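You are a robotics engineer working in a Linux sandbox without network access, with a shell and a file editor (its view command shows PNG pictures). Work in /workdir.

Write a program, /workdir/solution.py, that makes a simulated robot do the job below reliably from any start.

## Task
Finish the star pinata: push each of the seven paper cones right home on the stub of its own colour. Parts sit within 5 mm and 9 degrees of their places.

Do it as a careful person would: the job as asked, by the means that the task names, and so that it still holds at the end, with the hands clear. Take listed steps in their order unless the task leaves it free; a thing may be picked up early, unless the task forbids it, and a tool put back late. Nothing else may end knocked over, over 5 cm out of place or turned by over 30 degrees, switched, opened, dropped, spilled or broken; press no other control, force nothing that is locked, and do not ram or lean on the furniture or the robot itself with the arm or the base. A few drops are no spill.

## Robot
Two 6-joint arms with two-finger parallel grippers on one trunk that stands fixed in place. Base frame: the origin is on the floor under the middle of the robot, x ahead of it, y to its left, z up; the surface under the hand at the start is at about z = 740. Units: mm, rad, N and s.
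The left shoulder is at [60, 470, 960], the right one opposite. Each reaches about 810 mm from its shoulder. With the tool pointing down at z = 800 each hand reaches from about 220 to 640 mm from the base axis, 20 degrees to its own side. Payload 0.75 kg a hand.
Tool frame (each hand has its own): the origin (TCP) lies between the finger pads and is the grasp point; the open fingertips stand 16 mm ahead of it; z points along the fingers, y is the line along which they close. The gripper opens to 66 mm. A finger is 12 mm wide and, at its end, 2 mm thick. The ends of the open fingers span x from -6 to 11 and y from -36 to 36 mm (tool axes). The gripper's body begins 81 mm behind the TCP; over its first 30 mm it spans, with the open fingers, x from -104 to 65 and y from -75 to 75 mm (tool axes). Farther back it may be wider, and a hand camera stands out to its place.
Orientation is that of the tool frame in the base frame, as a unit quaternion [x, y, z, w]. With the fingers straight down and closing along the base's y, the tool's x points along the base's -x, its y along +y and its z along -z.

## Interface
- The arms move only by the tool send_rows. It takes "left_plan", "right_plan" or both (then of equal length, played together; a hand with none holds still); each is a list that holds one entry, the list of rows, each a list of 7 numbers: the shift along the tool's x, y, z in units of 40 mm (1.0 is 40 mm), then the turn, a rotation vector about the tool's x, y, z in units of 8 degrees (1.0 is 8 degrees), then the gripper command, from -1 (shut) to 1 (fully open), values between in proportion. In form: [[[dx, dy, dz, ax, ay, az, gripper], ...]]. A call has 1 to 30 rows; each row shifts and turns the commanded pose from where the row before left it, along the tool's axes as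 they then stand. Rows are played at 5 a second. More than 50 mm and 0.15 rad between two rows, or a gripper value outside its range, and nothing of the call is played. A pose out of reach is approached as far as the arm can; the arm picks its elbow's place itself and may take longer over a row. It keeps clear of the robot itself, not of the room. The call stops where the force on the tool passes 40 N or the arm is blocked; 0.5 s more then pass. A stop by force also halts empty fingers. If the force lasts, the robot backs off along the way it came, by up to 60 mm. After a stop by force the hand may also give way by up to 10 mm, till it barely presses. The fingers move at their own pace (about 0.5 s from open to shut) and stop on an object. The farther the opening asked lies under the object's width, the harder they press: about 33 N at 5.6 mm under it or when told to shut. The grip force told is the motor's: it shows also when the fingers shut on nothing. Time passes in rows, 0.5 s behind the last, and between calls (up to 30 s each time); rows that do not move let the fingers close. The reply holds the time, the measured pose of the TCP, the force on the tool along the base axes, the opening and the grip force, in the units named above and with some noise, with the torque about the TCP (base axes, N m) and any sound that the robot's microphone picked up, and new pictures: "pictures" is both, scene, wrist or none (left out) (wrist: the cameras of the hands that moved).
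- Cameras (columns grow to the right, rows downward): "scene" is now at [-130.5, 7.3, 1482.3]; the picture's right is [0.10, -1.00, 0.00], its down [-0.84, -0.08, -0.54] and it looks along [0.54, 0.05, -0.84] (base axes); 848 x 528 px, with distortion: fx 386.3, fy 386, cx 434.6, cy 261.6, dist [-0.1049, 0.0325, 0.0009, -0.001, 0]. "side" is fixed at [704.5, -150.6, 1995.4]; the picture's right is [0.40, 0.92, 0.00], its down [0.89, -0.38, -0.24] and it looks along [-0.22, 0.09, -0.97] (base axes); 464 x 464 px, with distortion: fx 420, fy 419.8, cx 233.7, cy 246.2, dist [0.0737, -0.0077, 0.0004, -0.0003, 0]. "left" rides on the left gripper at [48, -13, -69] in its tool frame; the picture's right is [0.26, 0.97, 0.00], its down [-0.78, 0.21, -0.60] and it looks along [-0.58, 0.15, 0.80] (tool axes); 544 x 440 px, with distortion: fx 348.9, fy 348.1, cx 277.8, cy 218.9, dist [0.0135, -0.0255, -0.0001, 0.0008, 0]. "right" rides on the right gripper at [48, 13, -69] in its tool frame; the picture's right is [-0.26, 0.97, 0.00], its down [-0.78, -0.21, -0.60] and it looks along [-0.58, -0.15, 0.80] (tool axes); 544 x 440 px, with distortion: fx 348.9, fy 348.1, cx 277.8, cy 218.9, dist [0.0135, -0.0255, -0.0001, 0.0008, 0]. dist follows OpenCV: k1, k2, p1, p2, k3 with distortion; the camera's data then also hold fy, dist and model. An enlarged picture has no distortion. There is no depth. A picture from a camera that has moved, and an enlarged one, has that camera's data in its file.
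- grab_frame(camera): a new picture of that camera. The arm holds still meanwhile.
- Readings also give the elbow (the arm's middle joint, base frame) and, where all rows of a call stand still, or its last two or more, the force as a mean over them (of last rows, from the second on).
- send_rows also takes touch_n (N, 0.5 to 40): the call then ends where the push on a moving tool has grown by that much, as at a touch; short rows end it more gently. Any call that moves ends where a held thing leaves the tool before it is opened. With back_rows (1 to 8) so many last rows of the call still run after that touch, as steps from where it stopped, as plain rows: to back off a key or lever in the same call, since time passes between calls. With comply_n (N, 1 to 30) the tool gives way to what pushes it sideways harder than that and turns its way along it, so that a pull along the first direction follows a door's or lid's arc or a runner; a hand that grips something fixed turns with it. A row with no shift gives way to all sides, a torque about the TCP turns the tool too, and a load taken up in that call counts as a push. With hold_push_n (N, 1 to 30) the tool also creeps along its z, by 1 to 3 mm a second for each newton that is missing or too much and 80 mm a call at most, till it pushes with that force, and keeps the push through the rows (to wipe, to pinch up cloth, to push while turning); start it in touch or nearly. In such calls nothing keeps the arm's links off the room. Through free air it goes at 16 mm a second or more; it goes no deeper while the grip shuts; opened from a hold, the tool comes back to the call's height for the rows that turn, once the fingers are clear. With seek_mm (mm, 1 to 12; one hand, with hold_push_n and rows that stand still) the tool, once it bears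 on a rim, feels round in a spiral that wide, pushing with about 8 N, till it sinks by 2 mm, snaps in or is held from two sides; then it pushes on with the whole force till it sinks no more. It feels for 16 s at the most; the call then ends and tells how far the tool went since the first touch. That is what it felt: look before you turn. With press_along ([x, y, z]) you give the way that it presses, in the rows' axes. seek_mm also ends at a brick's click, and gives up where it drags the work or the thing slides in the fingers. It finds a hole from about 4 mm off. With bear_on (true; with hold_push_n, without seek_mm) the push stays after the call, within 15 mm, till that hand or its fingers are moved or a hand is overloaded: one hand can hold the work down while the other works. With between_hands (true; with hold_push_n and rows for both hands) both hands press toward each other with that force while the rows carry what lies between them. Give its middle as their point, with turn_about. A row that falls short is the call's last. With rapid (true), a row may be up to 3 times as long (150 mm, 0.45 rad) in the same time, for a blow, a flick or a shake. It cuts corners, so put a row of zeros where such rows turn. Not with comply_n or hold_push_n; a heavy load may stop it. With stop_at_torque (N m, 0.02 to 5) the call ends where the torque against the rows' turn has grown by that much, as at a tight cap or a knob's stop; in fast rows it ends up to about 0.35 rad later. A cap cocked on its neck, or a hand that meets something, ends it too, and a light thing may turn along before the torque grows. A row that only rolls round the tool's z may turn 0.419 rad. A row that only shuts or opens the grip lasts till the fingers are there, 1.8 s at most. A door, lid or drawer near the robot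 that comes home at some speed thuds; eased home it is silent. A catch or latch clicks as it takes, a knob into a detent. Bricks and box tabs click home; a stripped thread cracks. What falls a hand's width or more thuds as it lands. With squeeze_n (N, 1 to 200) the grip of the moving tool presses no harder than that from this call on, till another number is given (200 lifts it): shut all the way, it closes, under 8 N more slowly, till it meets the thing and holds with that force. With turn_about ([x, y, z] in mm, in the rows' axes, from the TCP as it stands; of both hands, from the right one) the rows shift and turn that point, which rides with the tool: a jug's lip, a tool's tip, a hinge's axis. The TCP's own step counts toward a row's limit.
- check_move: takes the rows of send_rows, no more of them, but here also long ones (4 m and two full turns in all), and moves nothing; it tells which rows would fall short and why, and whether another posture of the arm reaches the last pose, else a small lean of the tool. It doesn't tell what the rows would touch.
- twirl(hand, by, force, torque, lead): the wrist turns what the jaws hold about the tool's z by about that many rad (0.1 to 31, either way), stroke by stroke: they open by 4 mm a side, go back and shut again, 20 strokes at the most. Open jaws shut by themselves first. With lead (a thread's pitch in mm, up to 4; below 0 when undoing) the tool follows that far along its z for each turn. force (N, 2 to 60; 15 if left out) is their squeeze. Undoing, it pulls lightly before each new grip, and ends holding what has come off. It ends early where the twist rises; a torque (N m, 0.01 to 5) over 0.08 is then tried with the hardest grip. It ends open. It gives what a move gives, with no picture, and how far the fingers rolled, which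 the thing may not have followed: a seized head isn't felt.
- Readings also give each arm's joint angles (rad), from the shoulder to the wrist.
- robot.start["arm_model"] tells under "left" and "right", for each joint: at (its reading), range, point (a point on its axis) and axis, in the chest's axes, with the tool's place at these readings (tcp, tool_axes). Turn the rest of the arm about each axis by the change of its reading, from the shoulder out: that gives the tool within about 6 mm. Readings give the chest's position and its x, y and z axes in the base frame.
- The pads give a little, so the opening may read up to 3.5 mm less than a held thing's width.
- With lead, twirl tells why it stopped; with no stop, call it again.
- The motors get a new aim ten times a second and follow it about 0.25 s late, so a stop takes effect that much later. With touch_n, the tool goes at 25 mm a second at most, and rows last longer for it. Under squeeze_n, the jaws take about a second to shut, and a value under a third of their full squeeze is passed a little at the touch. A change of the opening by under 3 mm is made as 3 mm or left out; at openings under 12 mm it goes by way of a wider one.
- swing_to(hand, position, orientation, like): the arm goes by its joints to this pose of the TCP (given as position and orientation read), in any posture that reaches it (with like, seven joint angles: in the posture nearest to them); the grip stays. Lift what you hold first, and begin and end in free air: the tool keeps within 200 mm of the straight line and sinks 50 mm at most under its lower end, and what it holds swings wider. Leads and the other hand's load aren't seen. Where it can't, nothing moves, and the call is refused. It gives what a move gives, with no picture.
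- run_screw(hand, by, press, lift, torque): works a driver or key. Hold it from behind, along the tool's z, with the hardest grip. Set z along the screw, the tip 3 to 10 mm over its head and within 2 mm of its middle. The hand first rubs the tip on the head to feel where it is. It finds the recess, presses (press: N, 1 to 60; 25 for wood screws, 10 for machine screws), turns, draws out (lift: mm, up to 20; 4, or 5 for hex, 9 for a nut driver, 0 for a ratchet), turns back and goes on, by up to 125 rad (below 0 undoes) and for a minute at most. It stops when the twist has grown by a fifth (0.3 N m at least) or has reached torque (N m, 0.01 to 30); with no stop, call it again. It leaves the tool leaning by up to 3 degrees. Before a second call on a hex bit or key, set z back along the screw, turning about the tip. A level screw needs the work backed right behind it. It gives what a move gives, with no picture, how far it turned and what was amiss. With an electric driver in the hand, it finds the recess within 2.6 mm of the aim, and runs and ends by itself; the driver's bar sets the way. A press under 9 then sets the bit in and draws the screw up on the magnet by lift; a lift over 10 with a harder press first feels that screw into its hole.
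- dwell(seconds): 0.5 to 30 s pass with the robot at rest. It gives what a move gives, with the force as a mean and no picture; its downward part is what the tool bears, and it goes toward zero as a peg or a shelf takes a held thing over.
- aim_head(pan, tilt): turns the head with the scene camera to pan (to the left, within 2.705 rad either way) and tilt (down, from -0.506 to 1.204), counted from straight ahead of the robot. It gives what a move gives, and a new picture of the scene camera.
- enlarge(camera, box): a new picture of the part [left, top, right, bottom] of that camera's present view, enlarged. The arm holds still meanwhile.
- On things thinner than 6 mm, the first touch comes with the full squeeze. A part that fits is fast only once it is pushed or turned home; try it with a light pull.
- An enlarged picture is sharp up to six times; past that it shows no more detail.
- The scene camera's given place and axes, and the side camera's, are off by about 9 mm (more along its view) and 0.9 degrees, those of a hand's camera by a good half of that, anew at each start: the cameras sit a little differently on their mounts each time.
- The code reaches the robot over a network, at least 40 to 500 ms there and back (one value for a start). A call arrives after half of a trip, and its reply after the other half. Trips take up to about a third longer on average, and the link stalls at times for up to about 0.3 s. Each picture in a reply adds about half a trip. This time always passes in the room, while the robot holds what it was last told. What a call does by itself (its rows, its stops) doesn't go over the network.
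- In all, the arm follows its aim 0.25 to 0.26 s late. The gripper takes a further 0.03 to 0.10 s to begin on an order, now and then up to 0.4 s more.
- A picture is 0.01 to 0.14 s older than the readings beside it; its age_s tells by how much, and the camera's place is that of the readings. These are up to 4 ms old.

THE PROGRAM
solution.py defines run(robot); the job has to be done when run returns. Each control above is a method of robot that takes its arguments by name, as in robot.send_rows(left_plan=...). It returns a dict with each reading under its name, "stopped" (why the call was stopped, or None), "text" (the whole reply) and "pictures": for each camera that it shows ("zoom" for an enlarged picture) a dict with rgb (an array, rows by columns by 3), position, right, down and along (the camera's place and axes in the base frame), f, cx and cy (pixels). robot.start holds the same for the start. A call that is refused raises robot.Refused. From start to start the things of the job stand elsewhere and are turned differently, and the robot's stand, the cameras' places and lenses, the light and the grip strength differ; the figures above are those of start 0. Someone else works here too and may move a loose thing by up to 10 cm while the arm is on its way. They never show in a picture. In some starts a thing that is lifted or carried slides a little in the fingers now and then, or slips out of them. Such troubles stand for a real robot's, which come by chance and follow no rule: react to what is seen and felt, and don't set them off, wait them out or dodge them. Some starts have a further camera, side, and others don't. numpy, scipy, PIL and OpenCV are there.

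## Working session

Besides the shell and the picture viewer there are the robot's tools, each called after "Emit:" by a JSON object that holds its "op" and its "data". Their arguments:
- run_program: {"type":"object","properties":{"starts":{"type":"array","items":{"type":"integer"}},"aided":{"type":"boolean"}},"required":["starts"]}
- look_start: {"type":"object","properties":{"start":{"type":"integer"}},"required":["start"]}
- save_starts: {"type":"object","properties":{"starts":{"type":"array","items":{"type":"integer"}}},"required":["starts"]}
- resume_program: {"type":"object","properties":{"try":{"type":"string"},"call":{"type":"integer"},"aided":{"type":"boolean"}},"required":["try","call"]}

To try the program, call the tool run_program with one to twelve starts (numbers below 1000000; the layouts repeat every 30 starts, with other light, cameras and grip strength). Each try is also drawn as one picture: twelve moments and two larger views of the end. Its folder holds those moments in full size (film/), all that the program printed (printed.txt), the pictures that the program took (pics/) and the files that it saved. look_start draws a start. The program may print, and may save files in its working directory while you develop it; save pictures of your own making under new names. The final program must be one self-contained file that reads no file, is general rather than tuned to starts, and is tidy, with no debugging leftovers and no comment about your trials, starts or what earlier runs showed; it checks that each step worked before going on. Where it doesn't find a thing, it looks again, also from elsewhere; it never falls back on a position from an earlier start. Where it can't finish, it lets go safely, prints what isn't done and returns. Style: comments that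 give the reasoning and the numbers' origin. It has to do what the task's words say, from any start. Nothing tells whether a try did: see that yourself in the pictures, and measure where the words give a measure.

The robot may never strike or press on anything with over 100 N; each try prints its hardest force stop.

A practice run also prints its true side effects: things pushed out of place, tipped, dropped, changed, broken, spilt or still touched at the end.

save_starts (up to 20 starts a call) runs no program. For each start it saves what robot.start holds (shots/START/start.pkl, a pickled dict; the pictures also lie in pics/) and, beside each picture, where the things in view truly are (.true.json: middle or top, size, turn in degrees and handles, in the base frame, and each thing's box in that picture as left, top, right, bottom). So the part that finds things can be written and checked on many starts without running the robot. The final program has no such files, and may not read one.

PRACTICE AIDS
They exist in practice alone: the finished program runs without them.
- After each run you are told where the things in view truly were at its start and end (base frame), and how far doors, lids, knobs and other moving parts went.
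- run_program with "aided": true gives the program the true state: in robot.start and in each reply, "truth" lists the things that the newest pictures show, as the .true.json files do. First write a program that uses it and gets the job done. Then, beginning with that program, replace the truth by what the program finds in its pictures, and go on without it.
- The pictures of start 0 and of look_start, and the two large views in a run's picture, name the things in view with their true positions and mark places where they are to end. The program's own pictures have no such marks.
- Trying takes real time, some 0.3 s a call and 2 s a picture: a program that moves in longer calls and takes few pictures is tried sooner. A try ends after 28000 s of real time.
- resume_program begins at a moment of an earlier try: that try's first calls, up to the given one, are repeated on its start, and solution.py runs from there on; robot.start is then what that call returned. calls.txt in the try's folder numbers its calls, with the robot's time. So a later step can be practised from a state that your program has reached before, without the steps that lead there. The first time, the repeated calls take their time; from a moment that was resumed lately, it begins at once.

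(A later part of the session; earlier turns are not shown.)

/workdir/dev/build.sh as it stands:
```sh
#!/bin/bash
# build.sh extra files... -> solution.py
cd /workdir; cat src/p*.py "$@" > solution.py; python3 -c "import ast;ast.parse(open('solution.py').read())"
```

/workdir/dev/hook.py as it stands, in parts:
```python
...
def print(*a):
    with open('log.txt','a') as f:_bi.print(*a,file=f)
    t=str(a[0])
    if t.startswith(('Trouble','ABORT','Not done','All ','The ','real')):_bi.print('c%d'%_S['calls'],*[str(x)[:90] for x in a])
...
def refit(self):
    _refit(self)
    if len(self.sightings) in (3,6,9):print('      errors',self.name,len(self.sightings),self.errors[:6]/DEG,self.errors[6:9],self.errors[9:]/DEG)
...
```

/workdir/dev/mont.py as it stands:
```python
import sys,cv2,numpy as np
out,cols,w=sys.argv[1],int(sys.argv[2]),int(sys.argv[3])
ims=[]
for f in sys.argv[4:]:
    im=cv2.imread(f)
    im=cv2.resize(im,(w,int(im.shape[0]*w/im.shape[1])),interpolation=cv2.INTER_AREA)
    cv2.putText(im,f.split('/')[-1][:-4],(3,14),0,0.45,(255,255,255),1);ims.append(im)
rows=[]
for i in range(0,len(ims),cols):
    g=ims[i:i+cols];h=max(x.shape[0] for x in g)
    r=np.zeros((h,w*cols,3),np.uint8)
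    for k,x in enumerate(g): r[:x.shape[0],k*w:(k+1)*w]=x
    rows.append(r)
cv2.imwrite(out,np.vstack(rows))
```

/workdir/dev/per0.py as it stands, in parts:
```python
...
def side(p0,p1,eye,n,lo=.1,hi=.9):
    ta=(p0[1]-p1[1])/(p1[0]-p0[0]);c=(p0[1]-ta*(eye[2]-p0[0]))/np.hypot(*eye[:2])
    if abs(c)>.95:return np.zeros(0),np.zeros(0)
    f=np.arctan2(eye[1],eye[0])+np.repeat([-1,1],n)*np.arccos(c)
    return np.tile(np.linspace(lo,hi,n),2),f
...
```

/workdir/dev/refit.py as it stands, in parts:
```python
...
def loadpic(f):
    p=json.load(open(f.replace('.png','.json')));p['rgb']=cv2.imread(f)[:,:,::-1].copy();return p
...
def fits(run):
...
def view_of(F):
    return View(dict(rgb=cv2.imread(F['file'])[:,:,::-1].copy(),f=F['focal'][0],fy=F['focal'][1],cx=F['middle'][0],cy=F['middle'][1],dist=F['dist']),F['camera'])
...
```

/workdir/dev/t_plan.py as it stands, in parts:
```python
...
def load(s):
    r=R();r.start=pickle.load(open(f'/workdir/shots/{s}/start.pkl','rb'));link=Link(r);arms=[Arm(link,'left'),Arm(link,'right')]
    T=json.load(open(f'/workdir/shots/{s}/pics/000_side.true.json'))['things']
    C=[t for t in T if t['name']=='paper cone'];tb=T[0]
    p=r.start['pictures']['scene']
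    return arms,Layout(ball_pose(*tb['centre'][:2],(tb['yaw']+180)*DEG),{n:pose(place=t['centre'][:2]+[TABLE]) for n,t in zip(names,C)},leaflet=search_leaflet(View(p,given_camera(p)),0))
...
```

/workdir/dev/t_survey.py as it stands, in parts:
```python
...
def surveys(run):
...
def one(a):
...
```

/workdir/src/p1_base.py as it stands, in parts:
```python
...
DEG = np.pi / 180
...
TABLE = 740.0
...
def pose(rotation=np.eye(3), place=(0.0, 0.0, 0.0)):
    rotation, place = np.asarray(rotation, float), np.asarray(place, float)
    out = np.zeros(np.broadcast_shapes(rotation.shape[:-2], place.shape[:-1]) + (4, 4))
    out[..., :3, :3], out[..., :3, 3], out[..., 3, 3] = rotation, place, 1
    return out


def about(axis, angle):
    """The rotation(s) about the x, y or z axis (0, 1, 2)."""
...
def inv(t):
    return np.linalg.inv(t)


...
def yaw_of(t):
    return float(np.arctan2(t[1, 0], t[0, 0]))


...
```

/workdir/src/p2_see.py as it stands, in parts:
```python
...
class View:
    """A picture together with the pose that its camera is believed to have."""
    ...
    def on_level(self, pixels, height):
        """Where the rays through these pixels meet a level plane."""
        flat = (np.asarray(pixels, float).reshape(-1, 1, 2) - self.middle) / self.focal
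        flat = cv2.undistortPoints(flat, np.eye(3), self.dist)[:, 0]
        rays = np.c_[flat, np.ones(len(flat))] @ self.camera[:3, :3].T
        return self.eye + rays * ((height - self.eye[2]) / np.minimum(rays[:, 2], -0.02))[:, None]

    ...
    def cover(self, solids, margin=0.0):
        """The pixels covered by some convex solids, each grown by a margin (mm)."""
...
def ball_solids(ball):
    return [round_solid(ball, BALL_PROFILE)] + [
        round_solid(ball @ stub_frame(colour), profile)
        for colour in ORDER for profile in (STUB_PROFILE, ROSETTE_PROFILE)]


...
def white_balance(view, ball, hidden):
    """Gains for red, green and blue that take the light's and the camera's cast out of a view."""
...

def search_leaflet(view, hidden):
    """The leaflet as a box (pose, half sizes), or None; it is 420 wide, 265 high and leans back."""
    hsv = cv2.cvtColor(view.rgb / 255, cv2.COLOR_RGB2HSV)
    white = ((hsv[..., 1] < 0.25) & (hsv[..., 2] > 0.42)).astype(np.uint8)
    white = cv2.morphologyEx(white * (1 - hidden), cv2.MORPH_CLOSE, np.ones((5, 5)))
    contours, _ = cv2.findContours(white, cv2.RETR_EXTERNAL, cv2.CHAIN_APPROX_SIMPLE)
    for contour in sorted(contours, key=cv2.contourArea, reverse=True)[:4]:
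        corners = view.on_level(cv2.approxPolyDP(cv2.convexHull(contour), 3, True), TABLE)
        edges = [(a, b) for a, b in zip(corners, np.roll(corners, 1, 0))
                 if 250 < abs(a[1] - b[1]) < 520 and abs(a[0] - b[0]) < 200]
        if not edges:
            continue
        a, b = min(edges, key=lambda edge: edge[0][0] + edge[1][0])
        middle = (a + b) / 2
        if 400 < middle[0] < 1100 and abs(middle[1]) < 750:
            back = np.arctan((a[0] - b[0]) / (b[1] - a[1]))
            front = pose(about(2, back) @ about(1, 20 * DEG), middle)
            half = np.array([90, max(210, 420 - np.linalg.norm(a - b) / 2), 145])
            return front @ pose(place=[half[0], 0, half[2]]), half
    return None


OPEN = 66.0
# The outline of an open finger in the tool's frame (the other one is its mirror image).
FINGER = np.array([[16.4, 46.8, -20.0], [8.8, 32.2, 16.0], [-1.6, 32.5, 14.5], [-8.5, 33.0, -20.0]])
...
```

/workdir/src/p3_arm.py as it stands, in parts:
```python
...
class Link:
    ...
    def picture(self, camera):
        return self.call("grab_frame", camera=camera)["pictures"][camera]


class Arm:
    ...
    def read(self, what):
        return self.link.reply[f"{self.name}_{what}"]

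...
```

```bash
cd /workdir; cat dev/t_survey.py; ls runs | tail -30; ls runs/023_start11/pics | sed -n 25,35p
```

```text
import os;os.environ['OMP_NUM_THREADS']='1'
exec(open('/workdir/dev/refit.py').read())
import re
cv2.setNumThreads(1)
from multiprocessing import Pool
FULL={c[:2]:c for c in ORDER}
def surveys(run):
    Fs=pickle.load(open(f'/tmp/fits_{run}.pkl','rb'));B={}
    for F in Fs:
        if F['who'] in('survey_ball','survey') and len(F['shape'])>3 and 'zoom' in F['file']:B[F['call']]=F
    out=[];lines=[l for l in open(f'/workdir/runs/{run}/log.txt') if 'SURVEY' in l]
    for l in lines:
        c=int(l.split()[0][1:]);k=[x for x in B if x<=c]
        if not k:continue
        F=B[max(k)];n=int(os.path.basename(F['file'])[:3]) if os.path.basename(F['file'])[3]=='_' else int(os.path.basename(F['file'])[:4])
        f=os.path.dirname(F['file'])+f'/{n-1:03d}_scene.png'
        if not os.path.exists(f):continue
        lo=l.split('loose')[1].split('seated')[0];se=l.split('seated')[1].split('missing')[0]
        P={FULL[c]:(np.array([int(x),int(y)]),ly) for c,ly,x,y in re.findall(r'(\w\w)(L-?\d+)?\((-?\d+),(-?\d+)\)',lo)}
        out.append((F,f,P,[FULL[c] for c in re.findall(r'([a-z]{2})\[',se)]))
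    return out
def one(a):
    run,wb,cast=a;S=surveys(run);res=[]
    if len(S)<2:return res
    r=np.random.default_rng(abs(hash(run))%1000);tint=np.exp(r.normal(size=3)*.05)*r.uniform(.85,1.2) if cast else 1
    F=S[1][0];z=view_of(F);z.rgb=(z.rgb*tint).clip(0,255).astype(np.float32)
    g=white_balance(z,F['out'][0],z.cover([])) if wb else 1.
    for F,f,P,seated in S[1::3]:
        p=loadpic(f);p['rgb']=(p['rgb']*tint).clip(0,255);v=View(p,F['camera'],g);ball=F['out'][0]
        solids=ball_solids(ball)+cone_solids(*(ball@stub_frame(c)@along(SEAT) for c in seated));hid=v.cover(solids,4)
        b=search_ball(v);res.append((run,f,'ball',0 if distance(b,ball)<25 else -1,0))
        if not seated:
            lf=search_leaflet(v,hid);res.append((run,f,'leaf',-1 if lf is None else 0 if lf[0][1,3]<0 and lf[0][0,3]<1000 else -2,0))
        for c,(xy,ly) in P.items():
            if xy[0]<230:continue
            tried=[];rank=-1
            for o,gs in search_cone(v,c,hid):
                m=v.project((gs@along(55))[:3,3])
                if all(np.linalg.norm(m-t)>25 for t in tried):
                    tried.append(m)
                    if np.linalg.norm(m-v.project(np.r_[xy,770]))<40 and rank<0:rank=len(tried)-1
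            res.append((run,f,c,rank,len(tried)))
    return res
if __name__=='__main__':
    runs=sorted(r.split('/')[-2] for r in glob.glob('/workdir/runs/02[3-6]_*/fits.pkl'))
    for wb,cast in eval(sys.argv[1]):
        with Pool(2) as p:R=sum(p.map(one,[(r,wb,cast) for r in runs],chunksize=1),[])
        print('wb',wb,'cast',cast,len(R))
        for c in ['ball','leaf']+ORDER:
            X=[x for x in R if x[2]==c];print('  ',c,len(X),'extra',sum(max(x[4]-1,0) for x in X),'bad',[(x[0][2:].replace('_start',':'),os.path.basename(x[1])[:3],x[3]) for x in X if x[3]][:14])
024_start27
024_start28
024_start29
024_start31
024_start32
024_start33
024_start34
024_start37
025_start60
025_start61
025_start62
025_start63
025_start64
025_start65
025_start66
025_start67
025_start68
025_start69
025_start70
025_start71
026_start42
026_start43
026_start44
026_start45
026_start46
026_start47
026_start48
026_start49
026_start50
026_start51
014_zoom.json
014_zoom.png
015_zoom.json
015_zoom.png
016_zoom.json
016_zoom.png
017_zoom.json
017_zoom.png
018_scene.json
018_scene.png
021_left.json
```

```bash
cd /workdir; python3 dev/mont.py /tmp/m.png 2 848 runs/023_start11/pics/029_scene.png runs/023_start20/pics/030_scene.png runs/025_start71/pics/030_scene.png runs/026_start50/pics/031_scene.png; ls -la /tmp/m.png
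```

```text
-rw-r--r-- 1 agent agent 2142543 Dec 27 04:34 /tmp/m.png
```

View /tmp/m.png

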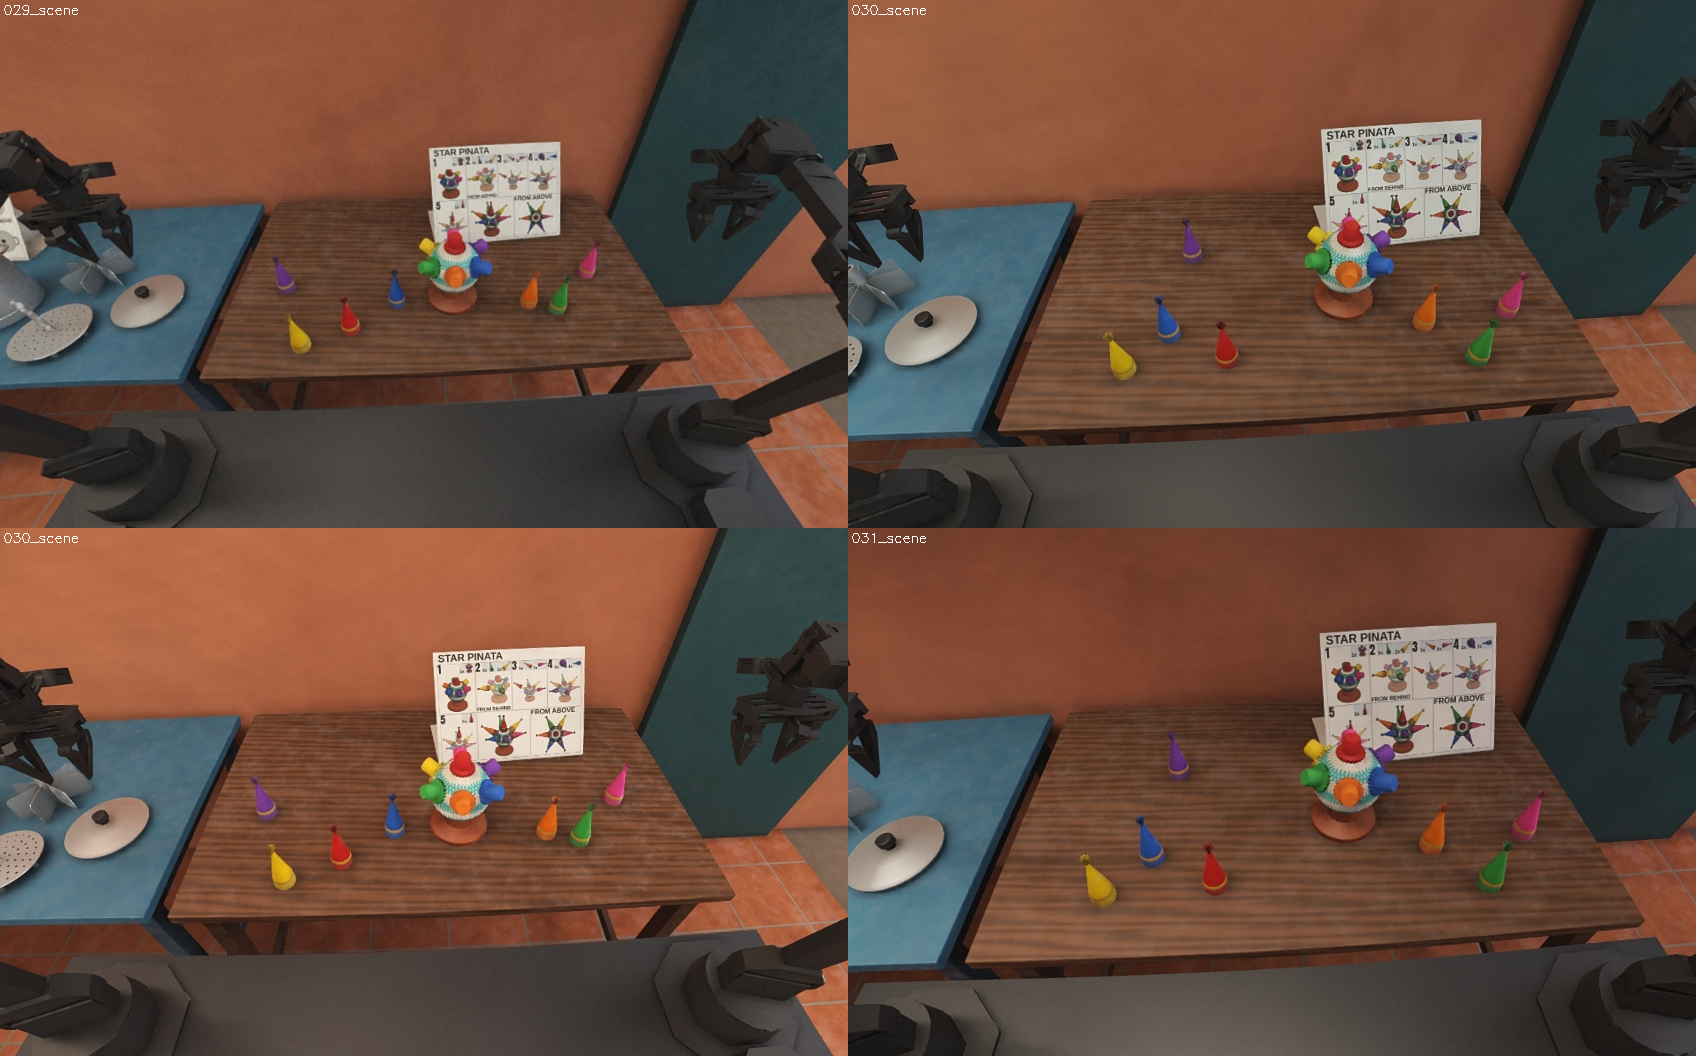

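```bash
cd /workdir; ls shots/11 shots/11/pics; python3 - <<'E'
import json,glob
t=json.load(open(glob.glob('shots/11/pics/*scene.true.json')[0]))
for x in (t if isinstance(t,list) else t.get('things',t)):print(x)
E
cat dev/refit.py | head -40; ls /tmp/fits_* | wc -l
```

```text
shots/11:
pics
start.pkl

shots/11/pics:
000_left.json
000_left.png
000_left.true.json
000_right.json
000_right.png
000_right.true.json
000_scene.json
000_scene.png
000_scene.true.json
000_side.json
000_side.png
000_side.true.json
{'name': 'pinata ball', 'centre': [532.0, -91.0, 849.0], 'size': [197.0, 178.0, 219.0], 'yaw': -3.0, 'tilt': 0, 'foot_top_z': [740.0, 959.0], 'box': [353, 170, 422, 250]}
{'name': 'paper cone', 'centre': [599.0, -501.0, 801.0], 'size': [45.0, 45.0, 121.0], 'yaw': 51.0, 'tilt': 0, 'foot_top_z': [740.0, 861.0], 'box': [512, 157, 531, 194]}
{'name': 'paper cone', 'centre': [384.0, 296.0, 801.0], 'size': [45.0, 45.0, 121.0], 'yaw': 21.0, 'tilt': 0, 'foot_top_z': [740.0, 861.0], 'box': [224, 277, 260, 316]}
{'name': 'paper cone', 'centre': [471.0, -372.0, 801.0], 'size': [45.0, 45.0, 121.0], 'yaw': 165.0, 'tilt': 0, 'foot_top_z': [740.0, 861.0], 'box': [488, 193, 507, 233]}
{'name': 'paper cone', 'centre': [495.0, -297.0, 801.0], 'size': [45.0, 45.0, 121.0], 'yaw': -118.0, 'tilt': 0, 'foot_top_z': [740.0, 861.0], 'box': [460, 192, 478, 232]}
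{'name': 'paper cone', 'centre': [516.0, 61.0, 801.0], 'size': [45.0, 45.0, 121.0], 'yaw': -12.0, 'tilt': 0, 'foot_top_z': [740.0, 861.0], 'box': [326, 213, 348, 253]}
{'name': 'paper cone', 'centre': [582.0, 379.0, 801.0], 'size': [45.0, 45.0, 121.0], 'yaw': 82.0, 'tilt': 0, 'foot_top_z': [740.0, 861.0], 'box': [203, 229, 230, 259]}
{'name': 'paper cone', 'centre': [432.0, 177.0, 801.0], 'size': [45.0, 45.0, 121.0], 'yaw': -33.0, 'tilt': 0, 'foot_top_z': [740.0, 861.0], 'box': [278, 249, 307, 289]}
import sys,pickle,json,glob
exec(open('/workdir/src/p1_base.py').read()+open('/workdir/src/p2_see.py').read())
np.set_printoptions(precision=1,suppress=True,linewidth=200)
def loadpic(f):
    p=json.load(open(f.replace('.png','.json')));p['rgb']=cv2.imread(f)[:,:,::-1].copy();return p
def draw(view,shape,body,hidden=None,ball=None,text=''):
    im=np.ascontiguousarray(view.rgb[:,:,::-1]).astype(np.uint8)
    P,N,o,f,n=match_outline(view,shape,body,4,hidden)
    for u,ok,oo,nn in zip(view.project(P),f,o,n):
        cv2.circle(im,tuple(int(x) for x in np.round(u)),1,(255,255,255) if ok and abs(oo)<2.5*nn else (255,255,0),-1)
    cv2.putText(im,text,(3,im.shape[0]-8),0,.6,(0,255,0),2)
    return im
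OUT={'cone':CONE_OUTLINE,'mouth':MOUTH_OUTLINE,'stub':STUB_OUTLINE,'ros':ROSETTE_OUTLINE,'point':POINT_OUTLINE}
def fits(run):
    pics={}
    for f in glob.glob(f'/workdir/runs/{run}/pics/*.png'):
        pics[float(cv2.imread(f)[:,:,::-1][::7,::7].sum(dtype=np.float64))]=f
    out=[]
    for F in pickle.load(open(f'/workdir/runs/{run}/fits.pkl','rb')):
        if F['key'] not in pics:continue
        F['file']=pics[F['key']];F['shape']=[(p[0],p[1],OUT[p[2]],p[3] if len(p)>3 else np.zeros((0,4))) for p in F['shape']];out.append(F)
    return out
def view_of(F):
    return View(dict(rgb=cv2.imread(F['file'])[:,:,::-1].copy(),f=F['focal'][0],fy=F['focal'][1],cx=F['middle'][0],cy=F['middle'][1],dist=F['dist']),F['camera'])
def hid_of(F):return None if F['hidden'] is None else cv2.imdecode(F['hidden'],0)
def redo(F,**k):
    G={**F,**k};return fit_outline(view_of(G),G['shape'],G['guess'],G['doubt'],G['search'],hid_of(G),G['start'])
def sheet(ims,cols,w=480,out='/tmp/m.jpg'):
    ims=[cv2.resize(i,(w,int(i.shape[0]*w/i.shape[1])),interpolation=cv2.INTER_AREA) for i in ims];h=max(i.shape[0] for i in ims)
    ims=[np.pad(i,((0,h-i.shape[0]),(0,0),(0,0))) for i in ims]
    while len(ims)%cols:ims.append(ims[0]*0)
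    cv2.imwrite(out,np.vstack([np.hstack(ims[i:i+cols]) for i in range(0,len(ims),cols)]))
62
```

```bash
cd /workdir; cat > dev/t_leaf.py <<'E'
exec(open('/workdir/dev/t_survey.py').read().split("def one(a)")[0])
def top_edge(view,hidden,H):
    hsv = cv2.cvtColor(view.rgb / 255, cv2.COLOR_RGB2HSV)
    white = ((hsv[..., 1] < 0.25) & (hsv[..., 2] > 0.42)).astype(np.uint8)
    white = cv2.morphologyEx(white * (1 - hidden), cv2.MORPH_CLOSE, np.ones((5, 5)))
    contours, _ = cv2.findContours(white, cv2.RETR_EXTERNAL, cv2.CHAIN_APPROX_SIMPLE)
    for contour in sorted(contours, key=cv2.contourArea, reverse=True)[:4]:
        corners = view.on_level(cv2.approxPolyDP(cv2.convexHull(contour), 3, True), TABLE+H)
        edges = [(a, b) for a, b in zip(corners, np.roll(corners, 1, 0)) if 250 < abs(a[1] - b[1]) < 520 and abs(a[0] - b[0]) < 200]
        if not edges:continue
        a,b=max(edges,key=lambda e:e[0][0]+e[1][0])
        return (a+b)/2,np.linalg.norm(a-b),np.arctan((a[0] - b[0]) / (b[1] - a[1]))/DEG
runs=sorted(r.split('/')[-2] for r in glob.glob('/workdir/runs/02[3-6]_*/fits.pkl'))
for run in runs:
    S=surveys(run)
    if len(S)<2:continue
    F,f,P,seated=S[1];z=view_of(F);g=white_balance(z,F['out'][0],z.cover([]))
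    v=View(loadpic(f),F['camera'],g);hid=v.cover(ball_solids(F['out'][0]),4)
    lf=search_leaflet(v,hid);t=top_edge(v,hid,265)
    if lf is not None:
        front=lf[0]@pose(place=[-lf[1][0],0,-lf[1][2]]);s=f"{front[:2,3].round()} {yaw_of(front)/DEG:.0f} half {lf[1][1]:.0f}"
    else:s='None'
    print(run,s,'| top',None if t is None else (t[0][:2].round(),round(t[1]),round(t[2])), None if lf is None or t is None else (about(2,-yaw_of(front))@(t[0]-front[:3,3])).round())
E
python3 dev/t_leaf.py
```

```text
023_start11 None | top (array([ 905., -247.]), 411, 5) None
023_start12 [ 624. -509.] 7 half 211 | top (array([-11.,  80.]), 320, -1) [-564.  657.  265.]
023_start13 [ 703. -490.] -5 half 210 | top (array([ 843., -496.]), 415, -5) [140.   5. 265.]
023_start15 [ 754. -348.] -11 half 210 | top (array([ 888., -372.]), 414, -11) [135.   1. 265.]
023_start16 [ 658. -435.] -7 half 211 | top (array([ 796., -449.]), 414, -7) [138.   3. 265.]
023_start18 [ 754. -166.] 1 half 210 | top (array([ 894., -162.]), 414, 1) [141.   1. 265.]
023_start19 [ 654. -466.] -6 half 210 | top (array([ 793., -478.]), 416, -5) [139.   3. 265.]
023_start20 None | top (array([ 858., -346.]), 415, 6) None
023_start22 [ 786. -372.] -7 half 210 | top (array([ 921., -385.]), 412, -7) [135.   4. 265.]
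023_start23 None | top (array([-33.,  84.]), 277, -2) None
023_start24 [ 773. -298.] -1 half 211 | top (array([ 910., -297.]), 413, -1) [137.   3. 265.]
023_start25 [ 766. -341.] 7 half 211 | top (array([-48., 120.]), 313, -1) [-754.  553.  265.]
024_start27 [ 679. -445.] 3 half 210 | top (array([ 818., -431.]), 414, 3) [140.   6. 265.]
024_start28 [ 673. -397.] -2 half 211 | top (array([ 814., -399.]), 415, -2) [141.   3. 265.]
024_start29 [ 655. -300.] 4 half 218 | top (array([ 796., -282.]), 416, 4) [141.   8. 265.]
024_start31 [ 698. -312.] -0 half 210 | top (array([ 838., -311.]), 411, 0) [141.   1. 265.]
024_start32 [ 748. -203.] 5 half 212 | top (array([108., 205.]), 501, 0) [-604.  459.  265.]
024_start33 [ 644. -387.] -3 half 210 | top (array([ 783., -391.]), 416, -3) [139.   4. 265.]
024_start34 [ 734. -330.] 3 half 210 | top (array([ 874., -321.]), 413, 2) [140.   2. 265.]
024_start37 [ 687. -494.] -3 half 211 | top (array([-13.,  74.]), 278, -2) [-731.  527.  265.]
025_start60 [ 756. -322.] 2 half 210 | top (array([-53., 124.]), 330, -2) [-791.  477.  265.]
025_start61 [ 698. -363.] -0 half 262 | top (array([ 839., -310.]), 413, -1) [141.  55. 265.]
025_start62 [ 750. -246.] 5 half 252 | top (array([-20.,  97.]), 309, -2) [-740.  406.  265.]
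025_start63 [ 645. -364.] -2 half 210 | top (array([ 781., -363.]), 415, -2) [136.   4. 265.]
025_start64 [ 741. -332.] 3 half 210 | top (array([ 878., -322.]), 414, 3) [138.   3. 265.]
025_start65 [ 697. -494.] -5 half 241 | top (array([ 89., 176.]), 499, -1) [-669.  609.  265.]
025_start66 [ 715. -236.] -3 half 239 | top (array([ 856., -217.]), 414, -3) [139.  27. 265.]
025_start67 [ 680. -503.] -3 half 210 | top (array([ 819., -505.]), 416, -2) [138.   6. 265.]
025_start68 [ 696. -308.] 3 half 210 | top (array([ 834., -297.]), 415, 3) [139.   4. 265.]
025_start69 [ 730. -380.] -3 half 211 | top (array([ 866., -383.]), 413, -3) [136.   5. 265.]
025_start70 [ 757. -368.] 2 half 285 | top (array([ 893., -286.]), 410, 2) [139.  77. 265.]
025_start71 None | top (array([ 900., -262.]), 414, 4) None
026_start42 [ 624. -494.] 8 half 210 | top (array([ 762., -468.]), 415, 8) [141.   6. 265.]
026_start43 [ 706. -482.] -4 half 211 | top (array([ 843., -487.]), 417, -3) [137.   5. 265.]
026_start44 [ 700. -450.] -15 half 210 | top (array([ 831., -484.]), 415, -16) [135.   1. 265.]
026_start45 [ 747. -356.] -12 half 210 | top (array([ 883., -382.]), 416, -12) [138.   2. 265.]
026_start46 [ 643. -433.] -7 half 210 | top (array([ 781., -447.]), 416, -8) [139.   2. 265.]
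026_start47 [ 741. -467.] 2 half 212 | top (array([ 880., -460.]), 412, 2) [139.   2. 265.]
026_start48 [ 752. -153.] 3 half 211 | top (array([ 891., -145.]), 412, 3) [140.   2. 265.]
026_start49 [ 636. -469.] -6 half 210 | top (array([ 774., -479.]), 415, -6) [139.   4. 265.]
026_start50 None | top (array([ 854., -339.]), 415, 5) None
026_start51 [ 560. -421.] 12 half 210 | top (array([ 700., -388.]), 417, 12) [144.   3. 265.]
```

```bash
cd /workdir; cp src/p2_see.py /tmp/p2_old.py; python3 - <<'E'
exec(open('dev/ed.py').read())
s=open('src/p2_see.py').read()
a=s.index('def search_leaflet');b=s.index('OPEN = 66.0')
new='''def search_leaflet(view, hidden):
    """The leaflet as a box (pose, half sizes), or None.

    It is an A3 sheet that leans back by 30 degrees: its top edge, which nothing hides, is 420 long,
    257 high and 148 behind its foot. The box leans by only 20 degrees, to be on the safe side.
    """
    hsv = cv2.cvtColor(view.rgb / 255, cv2.COLOR_RGB2HSV)
    white = ((hsv[..., 1] < 0.25) & (hsv[..., 2] > 0.42)).astype(np.uint8)
    white = cv2.morphologyEx(white * (1 - hidden), cv2.MORPH_CLOSE, np.ones((5, 5)))
    contours, _ = cv2.findContours(white, cv2.RETR_EXTERNAL, cv2.CHAIN_APPROX_SIMPLE)
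    for contour in sorted(contours, key=cv2.contourArea, reverse=True)[:4]:
        corners = view.on_level(cv2.approxPolyDP(cv2.convexHull(contour), 3, True), TABLE + 257)
        edges = [(a, b) for a, b in zip(corners, np.roll(corners, 1, 0))
                 if 340 < abs(a[1] - b[1]) < 460 and abs(a[0] - b[0]) < 200 and 550 < a[0] < 1250]
        if edges:
            a, b = max(edges, key=lambda edge: edge[0][0] + edge[1][0])
            top = pose(about(2, np.arctan((a[0] - b[0]) / (b[1] - a[1]))), (a + b) / 2)
            foot = top @ pose(about(1, 20 * DEG), [-148, 0, -257])
            half = np.array([90, max(210, 420 - np.linalg.norm(a - b) / 2), 145])
            return foot @ pose(place=[half[0], 0, half[2]]), half
    return None


'''
open('src/p2_see.py','w').write(s[:a]+new+s[b:])
E
awk 'length>100' src/*.py
cat > dev/t_leaf.py <<'E'
exec(open('/workdir/dev/t_survey.py').read().split("def one(a)")[0])
new=search_leaflet
s=open('/tmp/p2_old.py').read();exec(s[s.index('def search_leaflet'):s.index('OPEN = 66.0')])
runs=sorted(r.split('/')[-2] for r in glob.glob('/workdir/runs/02[3-6]_*/fits.pkl'))
D=[];miss=0;n=0
for run in runs:
    S=surveys(run)
    if len(S)<2:continue
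    z=view_of(S[1][0]);g=white_balance(z,S[1][0]['out'][0],z.cover([]))
    for F,f,P,seated in S[:2]:
        v=View(loadpic(f),F['camera'],g);hid=v.cover(ball_solids(F['out'][0]),4)
        a,b=search_leaflet(v,hid),new(v,hid);n+=1
        if b is None:print('MISS',run,f);continue
        if a is not None:D.append(np.r_[(inv(a[0])@b[0])[:3,3],b[1][1]])
        else:print('new',run,b[0][:3,3].round(),b[1])
D=np.array(D);print(n,np.percentile(D,[0,10,50,90,100],0))
E
python3 dev/t_leaf.py
```

```text
new 023_start11 [ 874. -243.  845.] [ 90.  217.8 145. ]
new 023_start11 [ 908. -252.  845.] [ 90.  211.3 145. ]
new 023_start20 [ 840. -351.  845.] [ 90.  211.6 145. ]
new 023_start20 [ 859. -353.  845.] [ 90 210 145]
new 023_start23 [ 885. -218.  845.] [ 90 210 145]
new 023_start23 [ 857. -221.  845.] [ 90 210 145]
new 025_start71 [ 893. -259.  845.] [ 90.  213.5 145. ]
new 025_start71 [ 902. -267.  845.] [ 90 210 145]
new 026_start50 [ 856. -345.  845.] [ 90 210 145]
84 [[ -7.   -7.3  -2.6 210. ]
 [  0.4  -5.4   0.1 210. ]
 [  6.2  -1.7   2.3 210. ]
 [ 15.5  33.3   5.6 213.1]
 [ 33.3  74.5  12.1 218.4]]
```

```bash
cd /workdir; cat dev/hook.py; cat dev/drop.py
```

```text
# ---------------- dev hooks (not in final) ----------------
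import time as _time, builtins as _bi
def print(*a):
    with open('log.txt','a') as f:_bi.print(*a,file=f)
    t=str(a[0])
    if t.startswith(('Trouble','ABORT','Not done','All ','The ','real')):_bi.print('c%d'%_S['calls'],*[str(x)[:90] for x in a])
np.set_printoptions(precision=1,suppress=True,linewidth=220)
NAMES='pink yellow green orange blue purple red'.split()
_S={'n':0,'job':None,'calls':0}
def truth(link,name):
    return [t for t in link.reply.get('truth') or [] if t['name']==name]
def draw(view,name,bodies,hid=None):
    im=np.ascontiguousarray(view.rgb[:,:,::-1]).astype(np.uint8)
    if hid is not None:
        cs,_=cv2.findContours(hid,cv2.RETR_LIST,cv2.CHAIN_APPROX_SIMPLE);cv2.drawContours(im,cs,-1,(90,90,90),1)
    for shape,body,hidden in bodies:
        P,N,o,f,n=match_outline(view,shape,body,4,hidden)
        for u,ok in zip(view.project(P),f):
            cv2.circle(im,tuple(int(x) for x in np.round(u)),1,(255,255,255) if ok else (255,255,0),-1)
    cv2.imwrite(f"v{_S['calls']:03d}_{name}.jpg",im)
def true_ball(link):
    t=truth(link,'pinata ball')
    return ball_pose(*t[0]['centre'][:2],(t[0]['yaw']+180)*DEG) if t else None
def rel_truth(link,name):
    Bt=true_ball(link)
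    if Bt is None:return ''
    o=[(carry(inv(Bt@stub_frame(name)),np.array([t['centre']]))[0]-[0,0,60.5+SEAT],t['tilt']) for t in truth(link,'paper cone')]
    return 'true %s %s'%min(o,key=lambda x:np.linalg.norm(x[0])) if o else ''
def log(what,*a):
    job=_S['job'];link=job.link;t=f"c{_S['calls']} t{link.reply['time']:.0f} {what}"
    def d(g,s):
        x=twist(g,s);return f'{x[:3]} {x[3:]/DEG}'
    if what=='see_ball':
        arm,view,guess,ball,share,hid=a;print(t,f'{share:.2f}',d(guess,ball));draw(view,'ball',[(ball_shape(job.layout.seated,True),ball,hid)],hid)
    elif what=='see_cone':
        arm,view,guess,cone,share,c=a;print(t,c,f'{share:.2f}',d(guess,cone));draw(view,c,[(cone_shape(c),cone,None)])
    elif what=='see_held':
        arm,view,cone,share,c=a;g=job.carried.grip
        print(t,c,f'{share:.2f}',d(pose(),(CONE_GRIP if g is None else g)@cone),'gap',arm.read('finger_gap'));draw(view,'held',[(cone_shape(c),arm.hand@cone,None)])
    elif what=='push':
        arm,c,cone,trim=a;print(t,c,cone[:3,3],cone[:2,2]/DEG,'lag',twist(arm.hand,arm.frames(arm.goal)[2])[:3]@(arm.hand@arm.held)[:3,:3],'trim',trim,rel_truth(link,c))
    elif what=='carry':
        arm,=a;x=twist(arm.hand,arm.frames(arm.goal)[2]);tb=None
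        if 'truth' in link.reply:link.picture(arm.name);tb=truth(link,'pinata ball')
        print(t,'lag',x[:3],x[3:]/DEG,'F',arm.read('wrist_force'),arm.read('finger_gap'),(tb[0]['centre'],tb[0]['yaw'],tb[0]['tilt']) if tb else '')
    elif what=='plan':
        c,p=a;print(t,c,p.arm.name,f'{p.mark:.0f}',p.joints/DEG)
    elif what=='stroke':
        tg,p,path=a;print(t,p.arm.name,'to',tg[:2,3],round(yaw_of(tg)/DEG),len(path),p.joints/DEG)
    else:print(t,*a)
_init=Job.__init__
def init(self,robot):
    _S.update(job=self,calls=0);_init(self,robot)
Job.__init__=init
_call=Link.call
def call(self,*a,**k):
    r=_call(self,*a,**k);_S['calls']+=1
    for l in r['text'].split('\n'):
        if 'heard' in l:print('c%d'%_S['calls'],l)
    with open('texts.txt','a') as f:f.write('c%d %s %s\n'%(_S['calls'],a,r['text'].replace('\n',' | ')))
    return r
Link.call=call
_survey=Job.survey
def survey(self):
    _survey(self);L=self.layout
    print(f"c{_S['calls']} t{self.link.reply['time']:.0f} SURVEY ball",L.ball[:2,3],round(yaw_of(L.ball)/DEG,1),'loose',' '.join(f"{c[:2]}{'' if upright(p) else 'L%d'%(np.arctan2(p[1,2],p[0,2])/DEG)}({p[0,3]:.0f},{p[1,3]:.0f})" for c,p in L.loose.items()),
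      'seated',' '.join(f"{c[:2]}{p[:3,3]-[0,0,SEAT]}{p[:2,2]/DEG}" for c,p in L.seated.items()),'missing',self.missing(),'leaf',None if L.leaflet is None else L.leaflet[0][:2,3].round())
    if 'truth' in self.link.reply:
        self.link.picture('scene');B=true_ball(self.link)
        if B is not None:print('    true ball',B[:2,3],round(yaw_of(B)/DEG),' '.join(f'{c[:2]} {rel_truth(self.link,c)[5:]}' for c in L.seated))
Job.survey=survey
_refit=Arm.refit
def refit(self):
    _refit(self)
    if len(self.sightings) in (3,6,9):print('      errors',self.name,len(self.sightings),self.errors[:6]/DEG,self.errors[6:9],self.errors[9:]/DEG)
Arm.refit=refit
import pickle as _pk
_fit=fit_outline
_S['fits']=[]
def fit_outline(view,shape,guess,doubt,search,hidden=None,start=None,sheen=False):
    out=_fit(view,shape,guess,doubt,search,hidden,start,sheen)
    import sys
    _S['fits'].append(dict(call=_S['calls'],who=sys._getframe(1).f_code.co_name,camera=view.camera,focal=view.focal,middle=view.middle,dist=view.dist,size=view.size,
        shape=[(f,c,'cone' if o is CONE_OUTLINE else 'mouth' if o is MOUTH_OUTLINE else 'stub' if o is STUB_OUTLINE else 'point' if o is POINT_OUTLINE else 'ros',sc.astype(np.float32)) for f,c,o,sc in shape],guess=guess,doubt=doubt,search=search,
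        hidden=None if hidden is None else cv2.imencode('.png',hidden)[1],ball=None,sheen=sheen,start=start,out=out,key=float(view.rgb[::7,::7].sum(dtype=np.float64))))
    return out
_run=run
class _Abort(Exception):pass
_tinit=Trouble.__init__
def _ti(self,*a):
    _tinit(self,*a);_S['troubles']=_S.get('troubles',0)+1
    if _S['troubles']>MAXT:raise _Abort(a)
Trouble.__init__=_ti
MAXT=12
def run(robot):
    _S.update(troubles=0,fits=[]);t0=_time.time()
    try:_run(robot)
    except _Abort as e:print('ABORT',e)
    finally:
        _pk.dump(_S['fits'],open('fits.pkl','wb'));_pk.dump(_S.get('paths'),open('paths.pkl','wb'));print('real',round(_time.time()-t0),'calls',_S['calls'])
_follow=Arm.follow
def follow(self,corners):
    g,c0,al=self.goal,_S['calls'],self.aligned
    try:_follow(self,corners)
    except Trouble:
        print('FOLLOW',self.name,'c',c0,_S['calls'],'aligned',al,'from',g/DEG,'via',*[c/DEG for c in corners],'now',self.joints/DEG);raise
Arm.follow=follow
_play=Arm.play
def play(self,path,**k):
    with open('texts.txt','a') as f:f.write('PLAY %s n%d bias %s from %s to %s\n'%(self.name,len(path),self.bias/DEG,self.goal/DEG,path[-1]/DEG))
    if len(path)>8:_S.setdefault('paths',[]).append((_S['calls'],self.name,self.goal,self.bias,self.aim,np.array(path)))
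    _play(self,path,**k)
Arm.play=play
_pv=plan_vantage
def plan_vantage(*a):
    o=_pv(*a);print('vantage',o);return o

# dev only: lets a cone fall now and then, to practise the recovery
MAXT=14
_follow2=Arm.follow
_take=Job.take
def take(self,plan,colour):
    _S['takes']=_S.get('takes',0)+1
    if _S['takes']==1:_S['rng']=np.random.default_rng(int(abs(self.layout.ball[0,3])*100));_S['when']=set(_S['rng'].choice(np.arange(1,8),2,replace=False))
    _take(self,plan,colour)
    _S['drop']=_S['rng'].integers(1,3) if _S['takes'] in _S['when'] else 0
Job.take=take
def follow(self,corners):
    if self.held is not None and _S.get('drop'):
        _S['drop']-=1
        if not _S['drop']:
            path=[s for a,b in zip([self.goal,*corners],corners) for s in eased_steps(a,b)]
            n=int(len(path)*_S['rng'].uniform(0,1)**2)
            if n:self.play(path[:n])
            print('The cone is dropped at',(self.hand@self.held)[:3,3].round())
            self.grip(OPEN);self.grip(0);self.resume()
            raise Trouble('dropped')
    _follow2(self,corners)
Arm.follow=follow
```

```bash
cd /workdir; python3 - <<'E'
import glob,cv2,numpy as np,json
R=[]
for d in glob.glob('shots/*'):
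    n=int(d.split('/')[1]);row=[n]
    for cam in('scene','left','right'):
        f=glob.glob(f'{d}/pics/*{cam}.png')[0];im=cv2.imread(f)[:,:,::-1].astype(float)
        m=im.reshape(-1,3).mean(0);row+=[m[0]/m[1],m[2]/m[1],m.max()]
    R.append(row)
R=np.array(R);np.set_printoptions(precision=2,suppress=True,linewidth=200)
# compare with same layout
for k,name in((1,'scene R/G'),(2,'scene B/G'),(3,'scene bright'),(4,'l R/G'),(6,'l bright'),(7,'r R/G'),(9,'r bright')):
    o=np.argsort(R[:,k]);print(name,[(int(R[i,0]),round(R[i,k],2)) for i in list(o[:4])+list(o[-4:])])
E
```

```text
scene R/G [(3, np.float64(1.17)), (9, np.float64(1.18)), (100, np.float64(1.19)), (127, np.float64(1.2)), (16, np.float64(1.45)), (139, np.float64(1.45)), (25, np.float64(1.47)), (133, np.float64(1.5))]
scene B/G [(17, np.float64(0.73)), (133, np.float64(0.74)), (106, np.float64(0.76)), (134, np.float64(0.77)), (12, np.float64(0.89)), (7, np.float64(0.89)), (3, np.float64(0.9)), (9, np.float64(0.9))]
scene bright [(29, np.float64(68.7)), (100, np.float64(71.04)), (18, np.float64(72.83)), (10, np.float64(74.6)), (124, np.float64(111.05)), (126, np.float64(113.61)), (2, np.float64(117.72)), (101, np.float64(126.01))]
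l R/G [(2, np.float64(0.93)), (124, np.float64(1.02)), (15, np.float64(1.12)), (130, np.float64(1.33)), (134, np.float64(1.59)), (129, np.float64(1.59)), (21, np.float64(1.62)), (17, np.float64(1.63))]
l bright [(8, np.float64(76.61)), (107, np.float64(76.71)), (28, np.float64(77.96)), (102, np.float64(78.16)), (101, np.float64(119.36)), (119, np.float64(125.61)), (4, np.float64(133.5)), (122, np.float64(139.69))]
r R/G [(9, np.float64(1.2)), (119, np.float64(1.23)), (136, np.float64(1.24)), (130, np.float64(1.26)), (115, np.float64(1.47)), (0, np.float64(1.5)), (4, np.float64(1.5)), (15, np.float64(1.54))]
r bright [(9, np.float64(74.15)), (18, np.float64(80.33)), (15, np.float64(80.6)), (122, np.float64(80.79)), (136, np.float64(117.58)), (111, np.float64(118.21)), (2, np.float64(120.7)), (4, np.float64(128.99))]
```

```bash
cd /workdir; python3 - <<'E'
s=open('dev/hook.py').read()
s=s.replace("key=float(view.rgb[::7,::7].sum(dtype=np.float64))))","key=view.key,gains=view.gains))")
s+='''_vinit=View.__init__
def _vi(self,picture,camera,gains=1.0):
    _vinit(self,picture,camera,gains);self.key=float(picture['rgb'][::7,::7].sum(dtype=np.float64));self.gains=gains
View.__init__=_vi
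_wb=white_balance
def white_balance(*a):
    g=_wb(*a);print('white',np.round(np.array(g)*100));return g
'''
open('dev/hook.py','w').write(s)
s=open('dev/refit.py').read()
s=s.replace("dist=F['dist']),F['camera'])","dist=F['dist']),F['camera'],F.get('gains',1.))")
open('dev/refit.py','w').write(s)
E
dev/build.sh dev/hook.py
```

```text
(no output)
```

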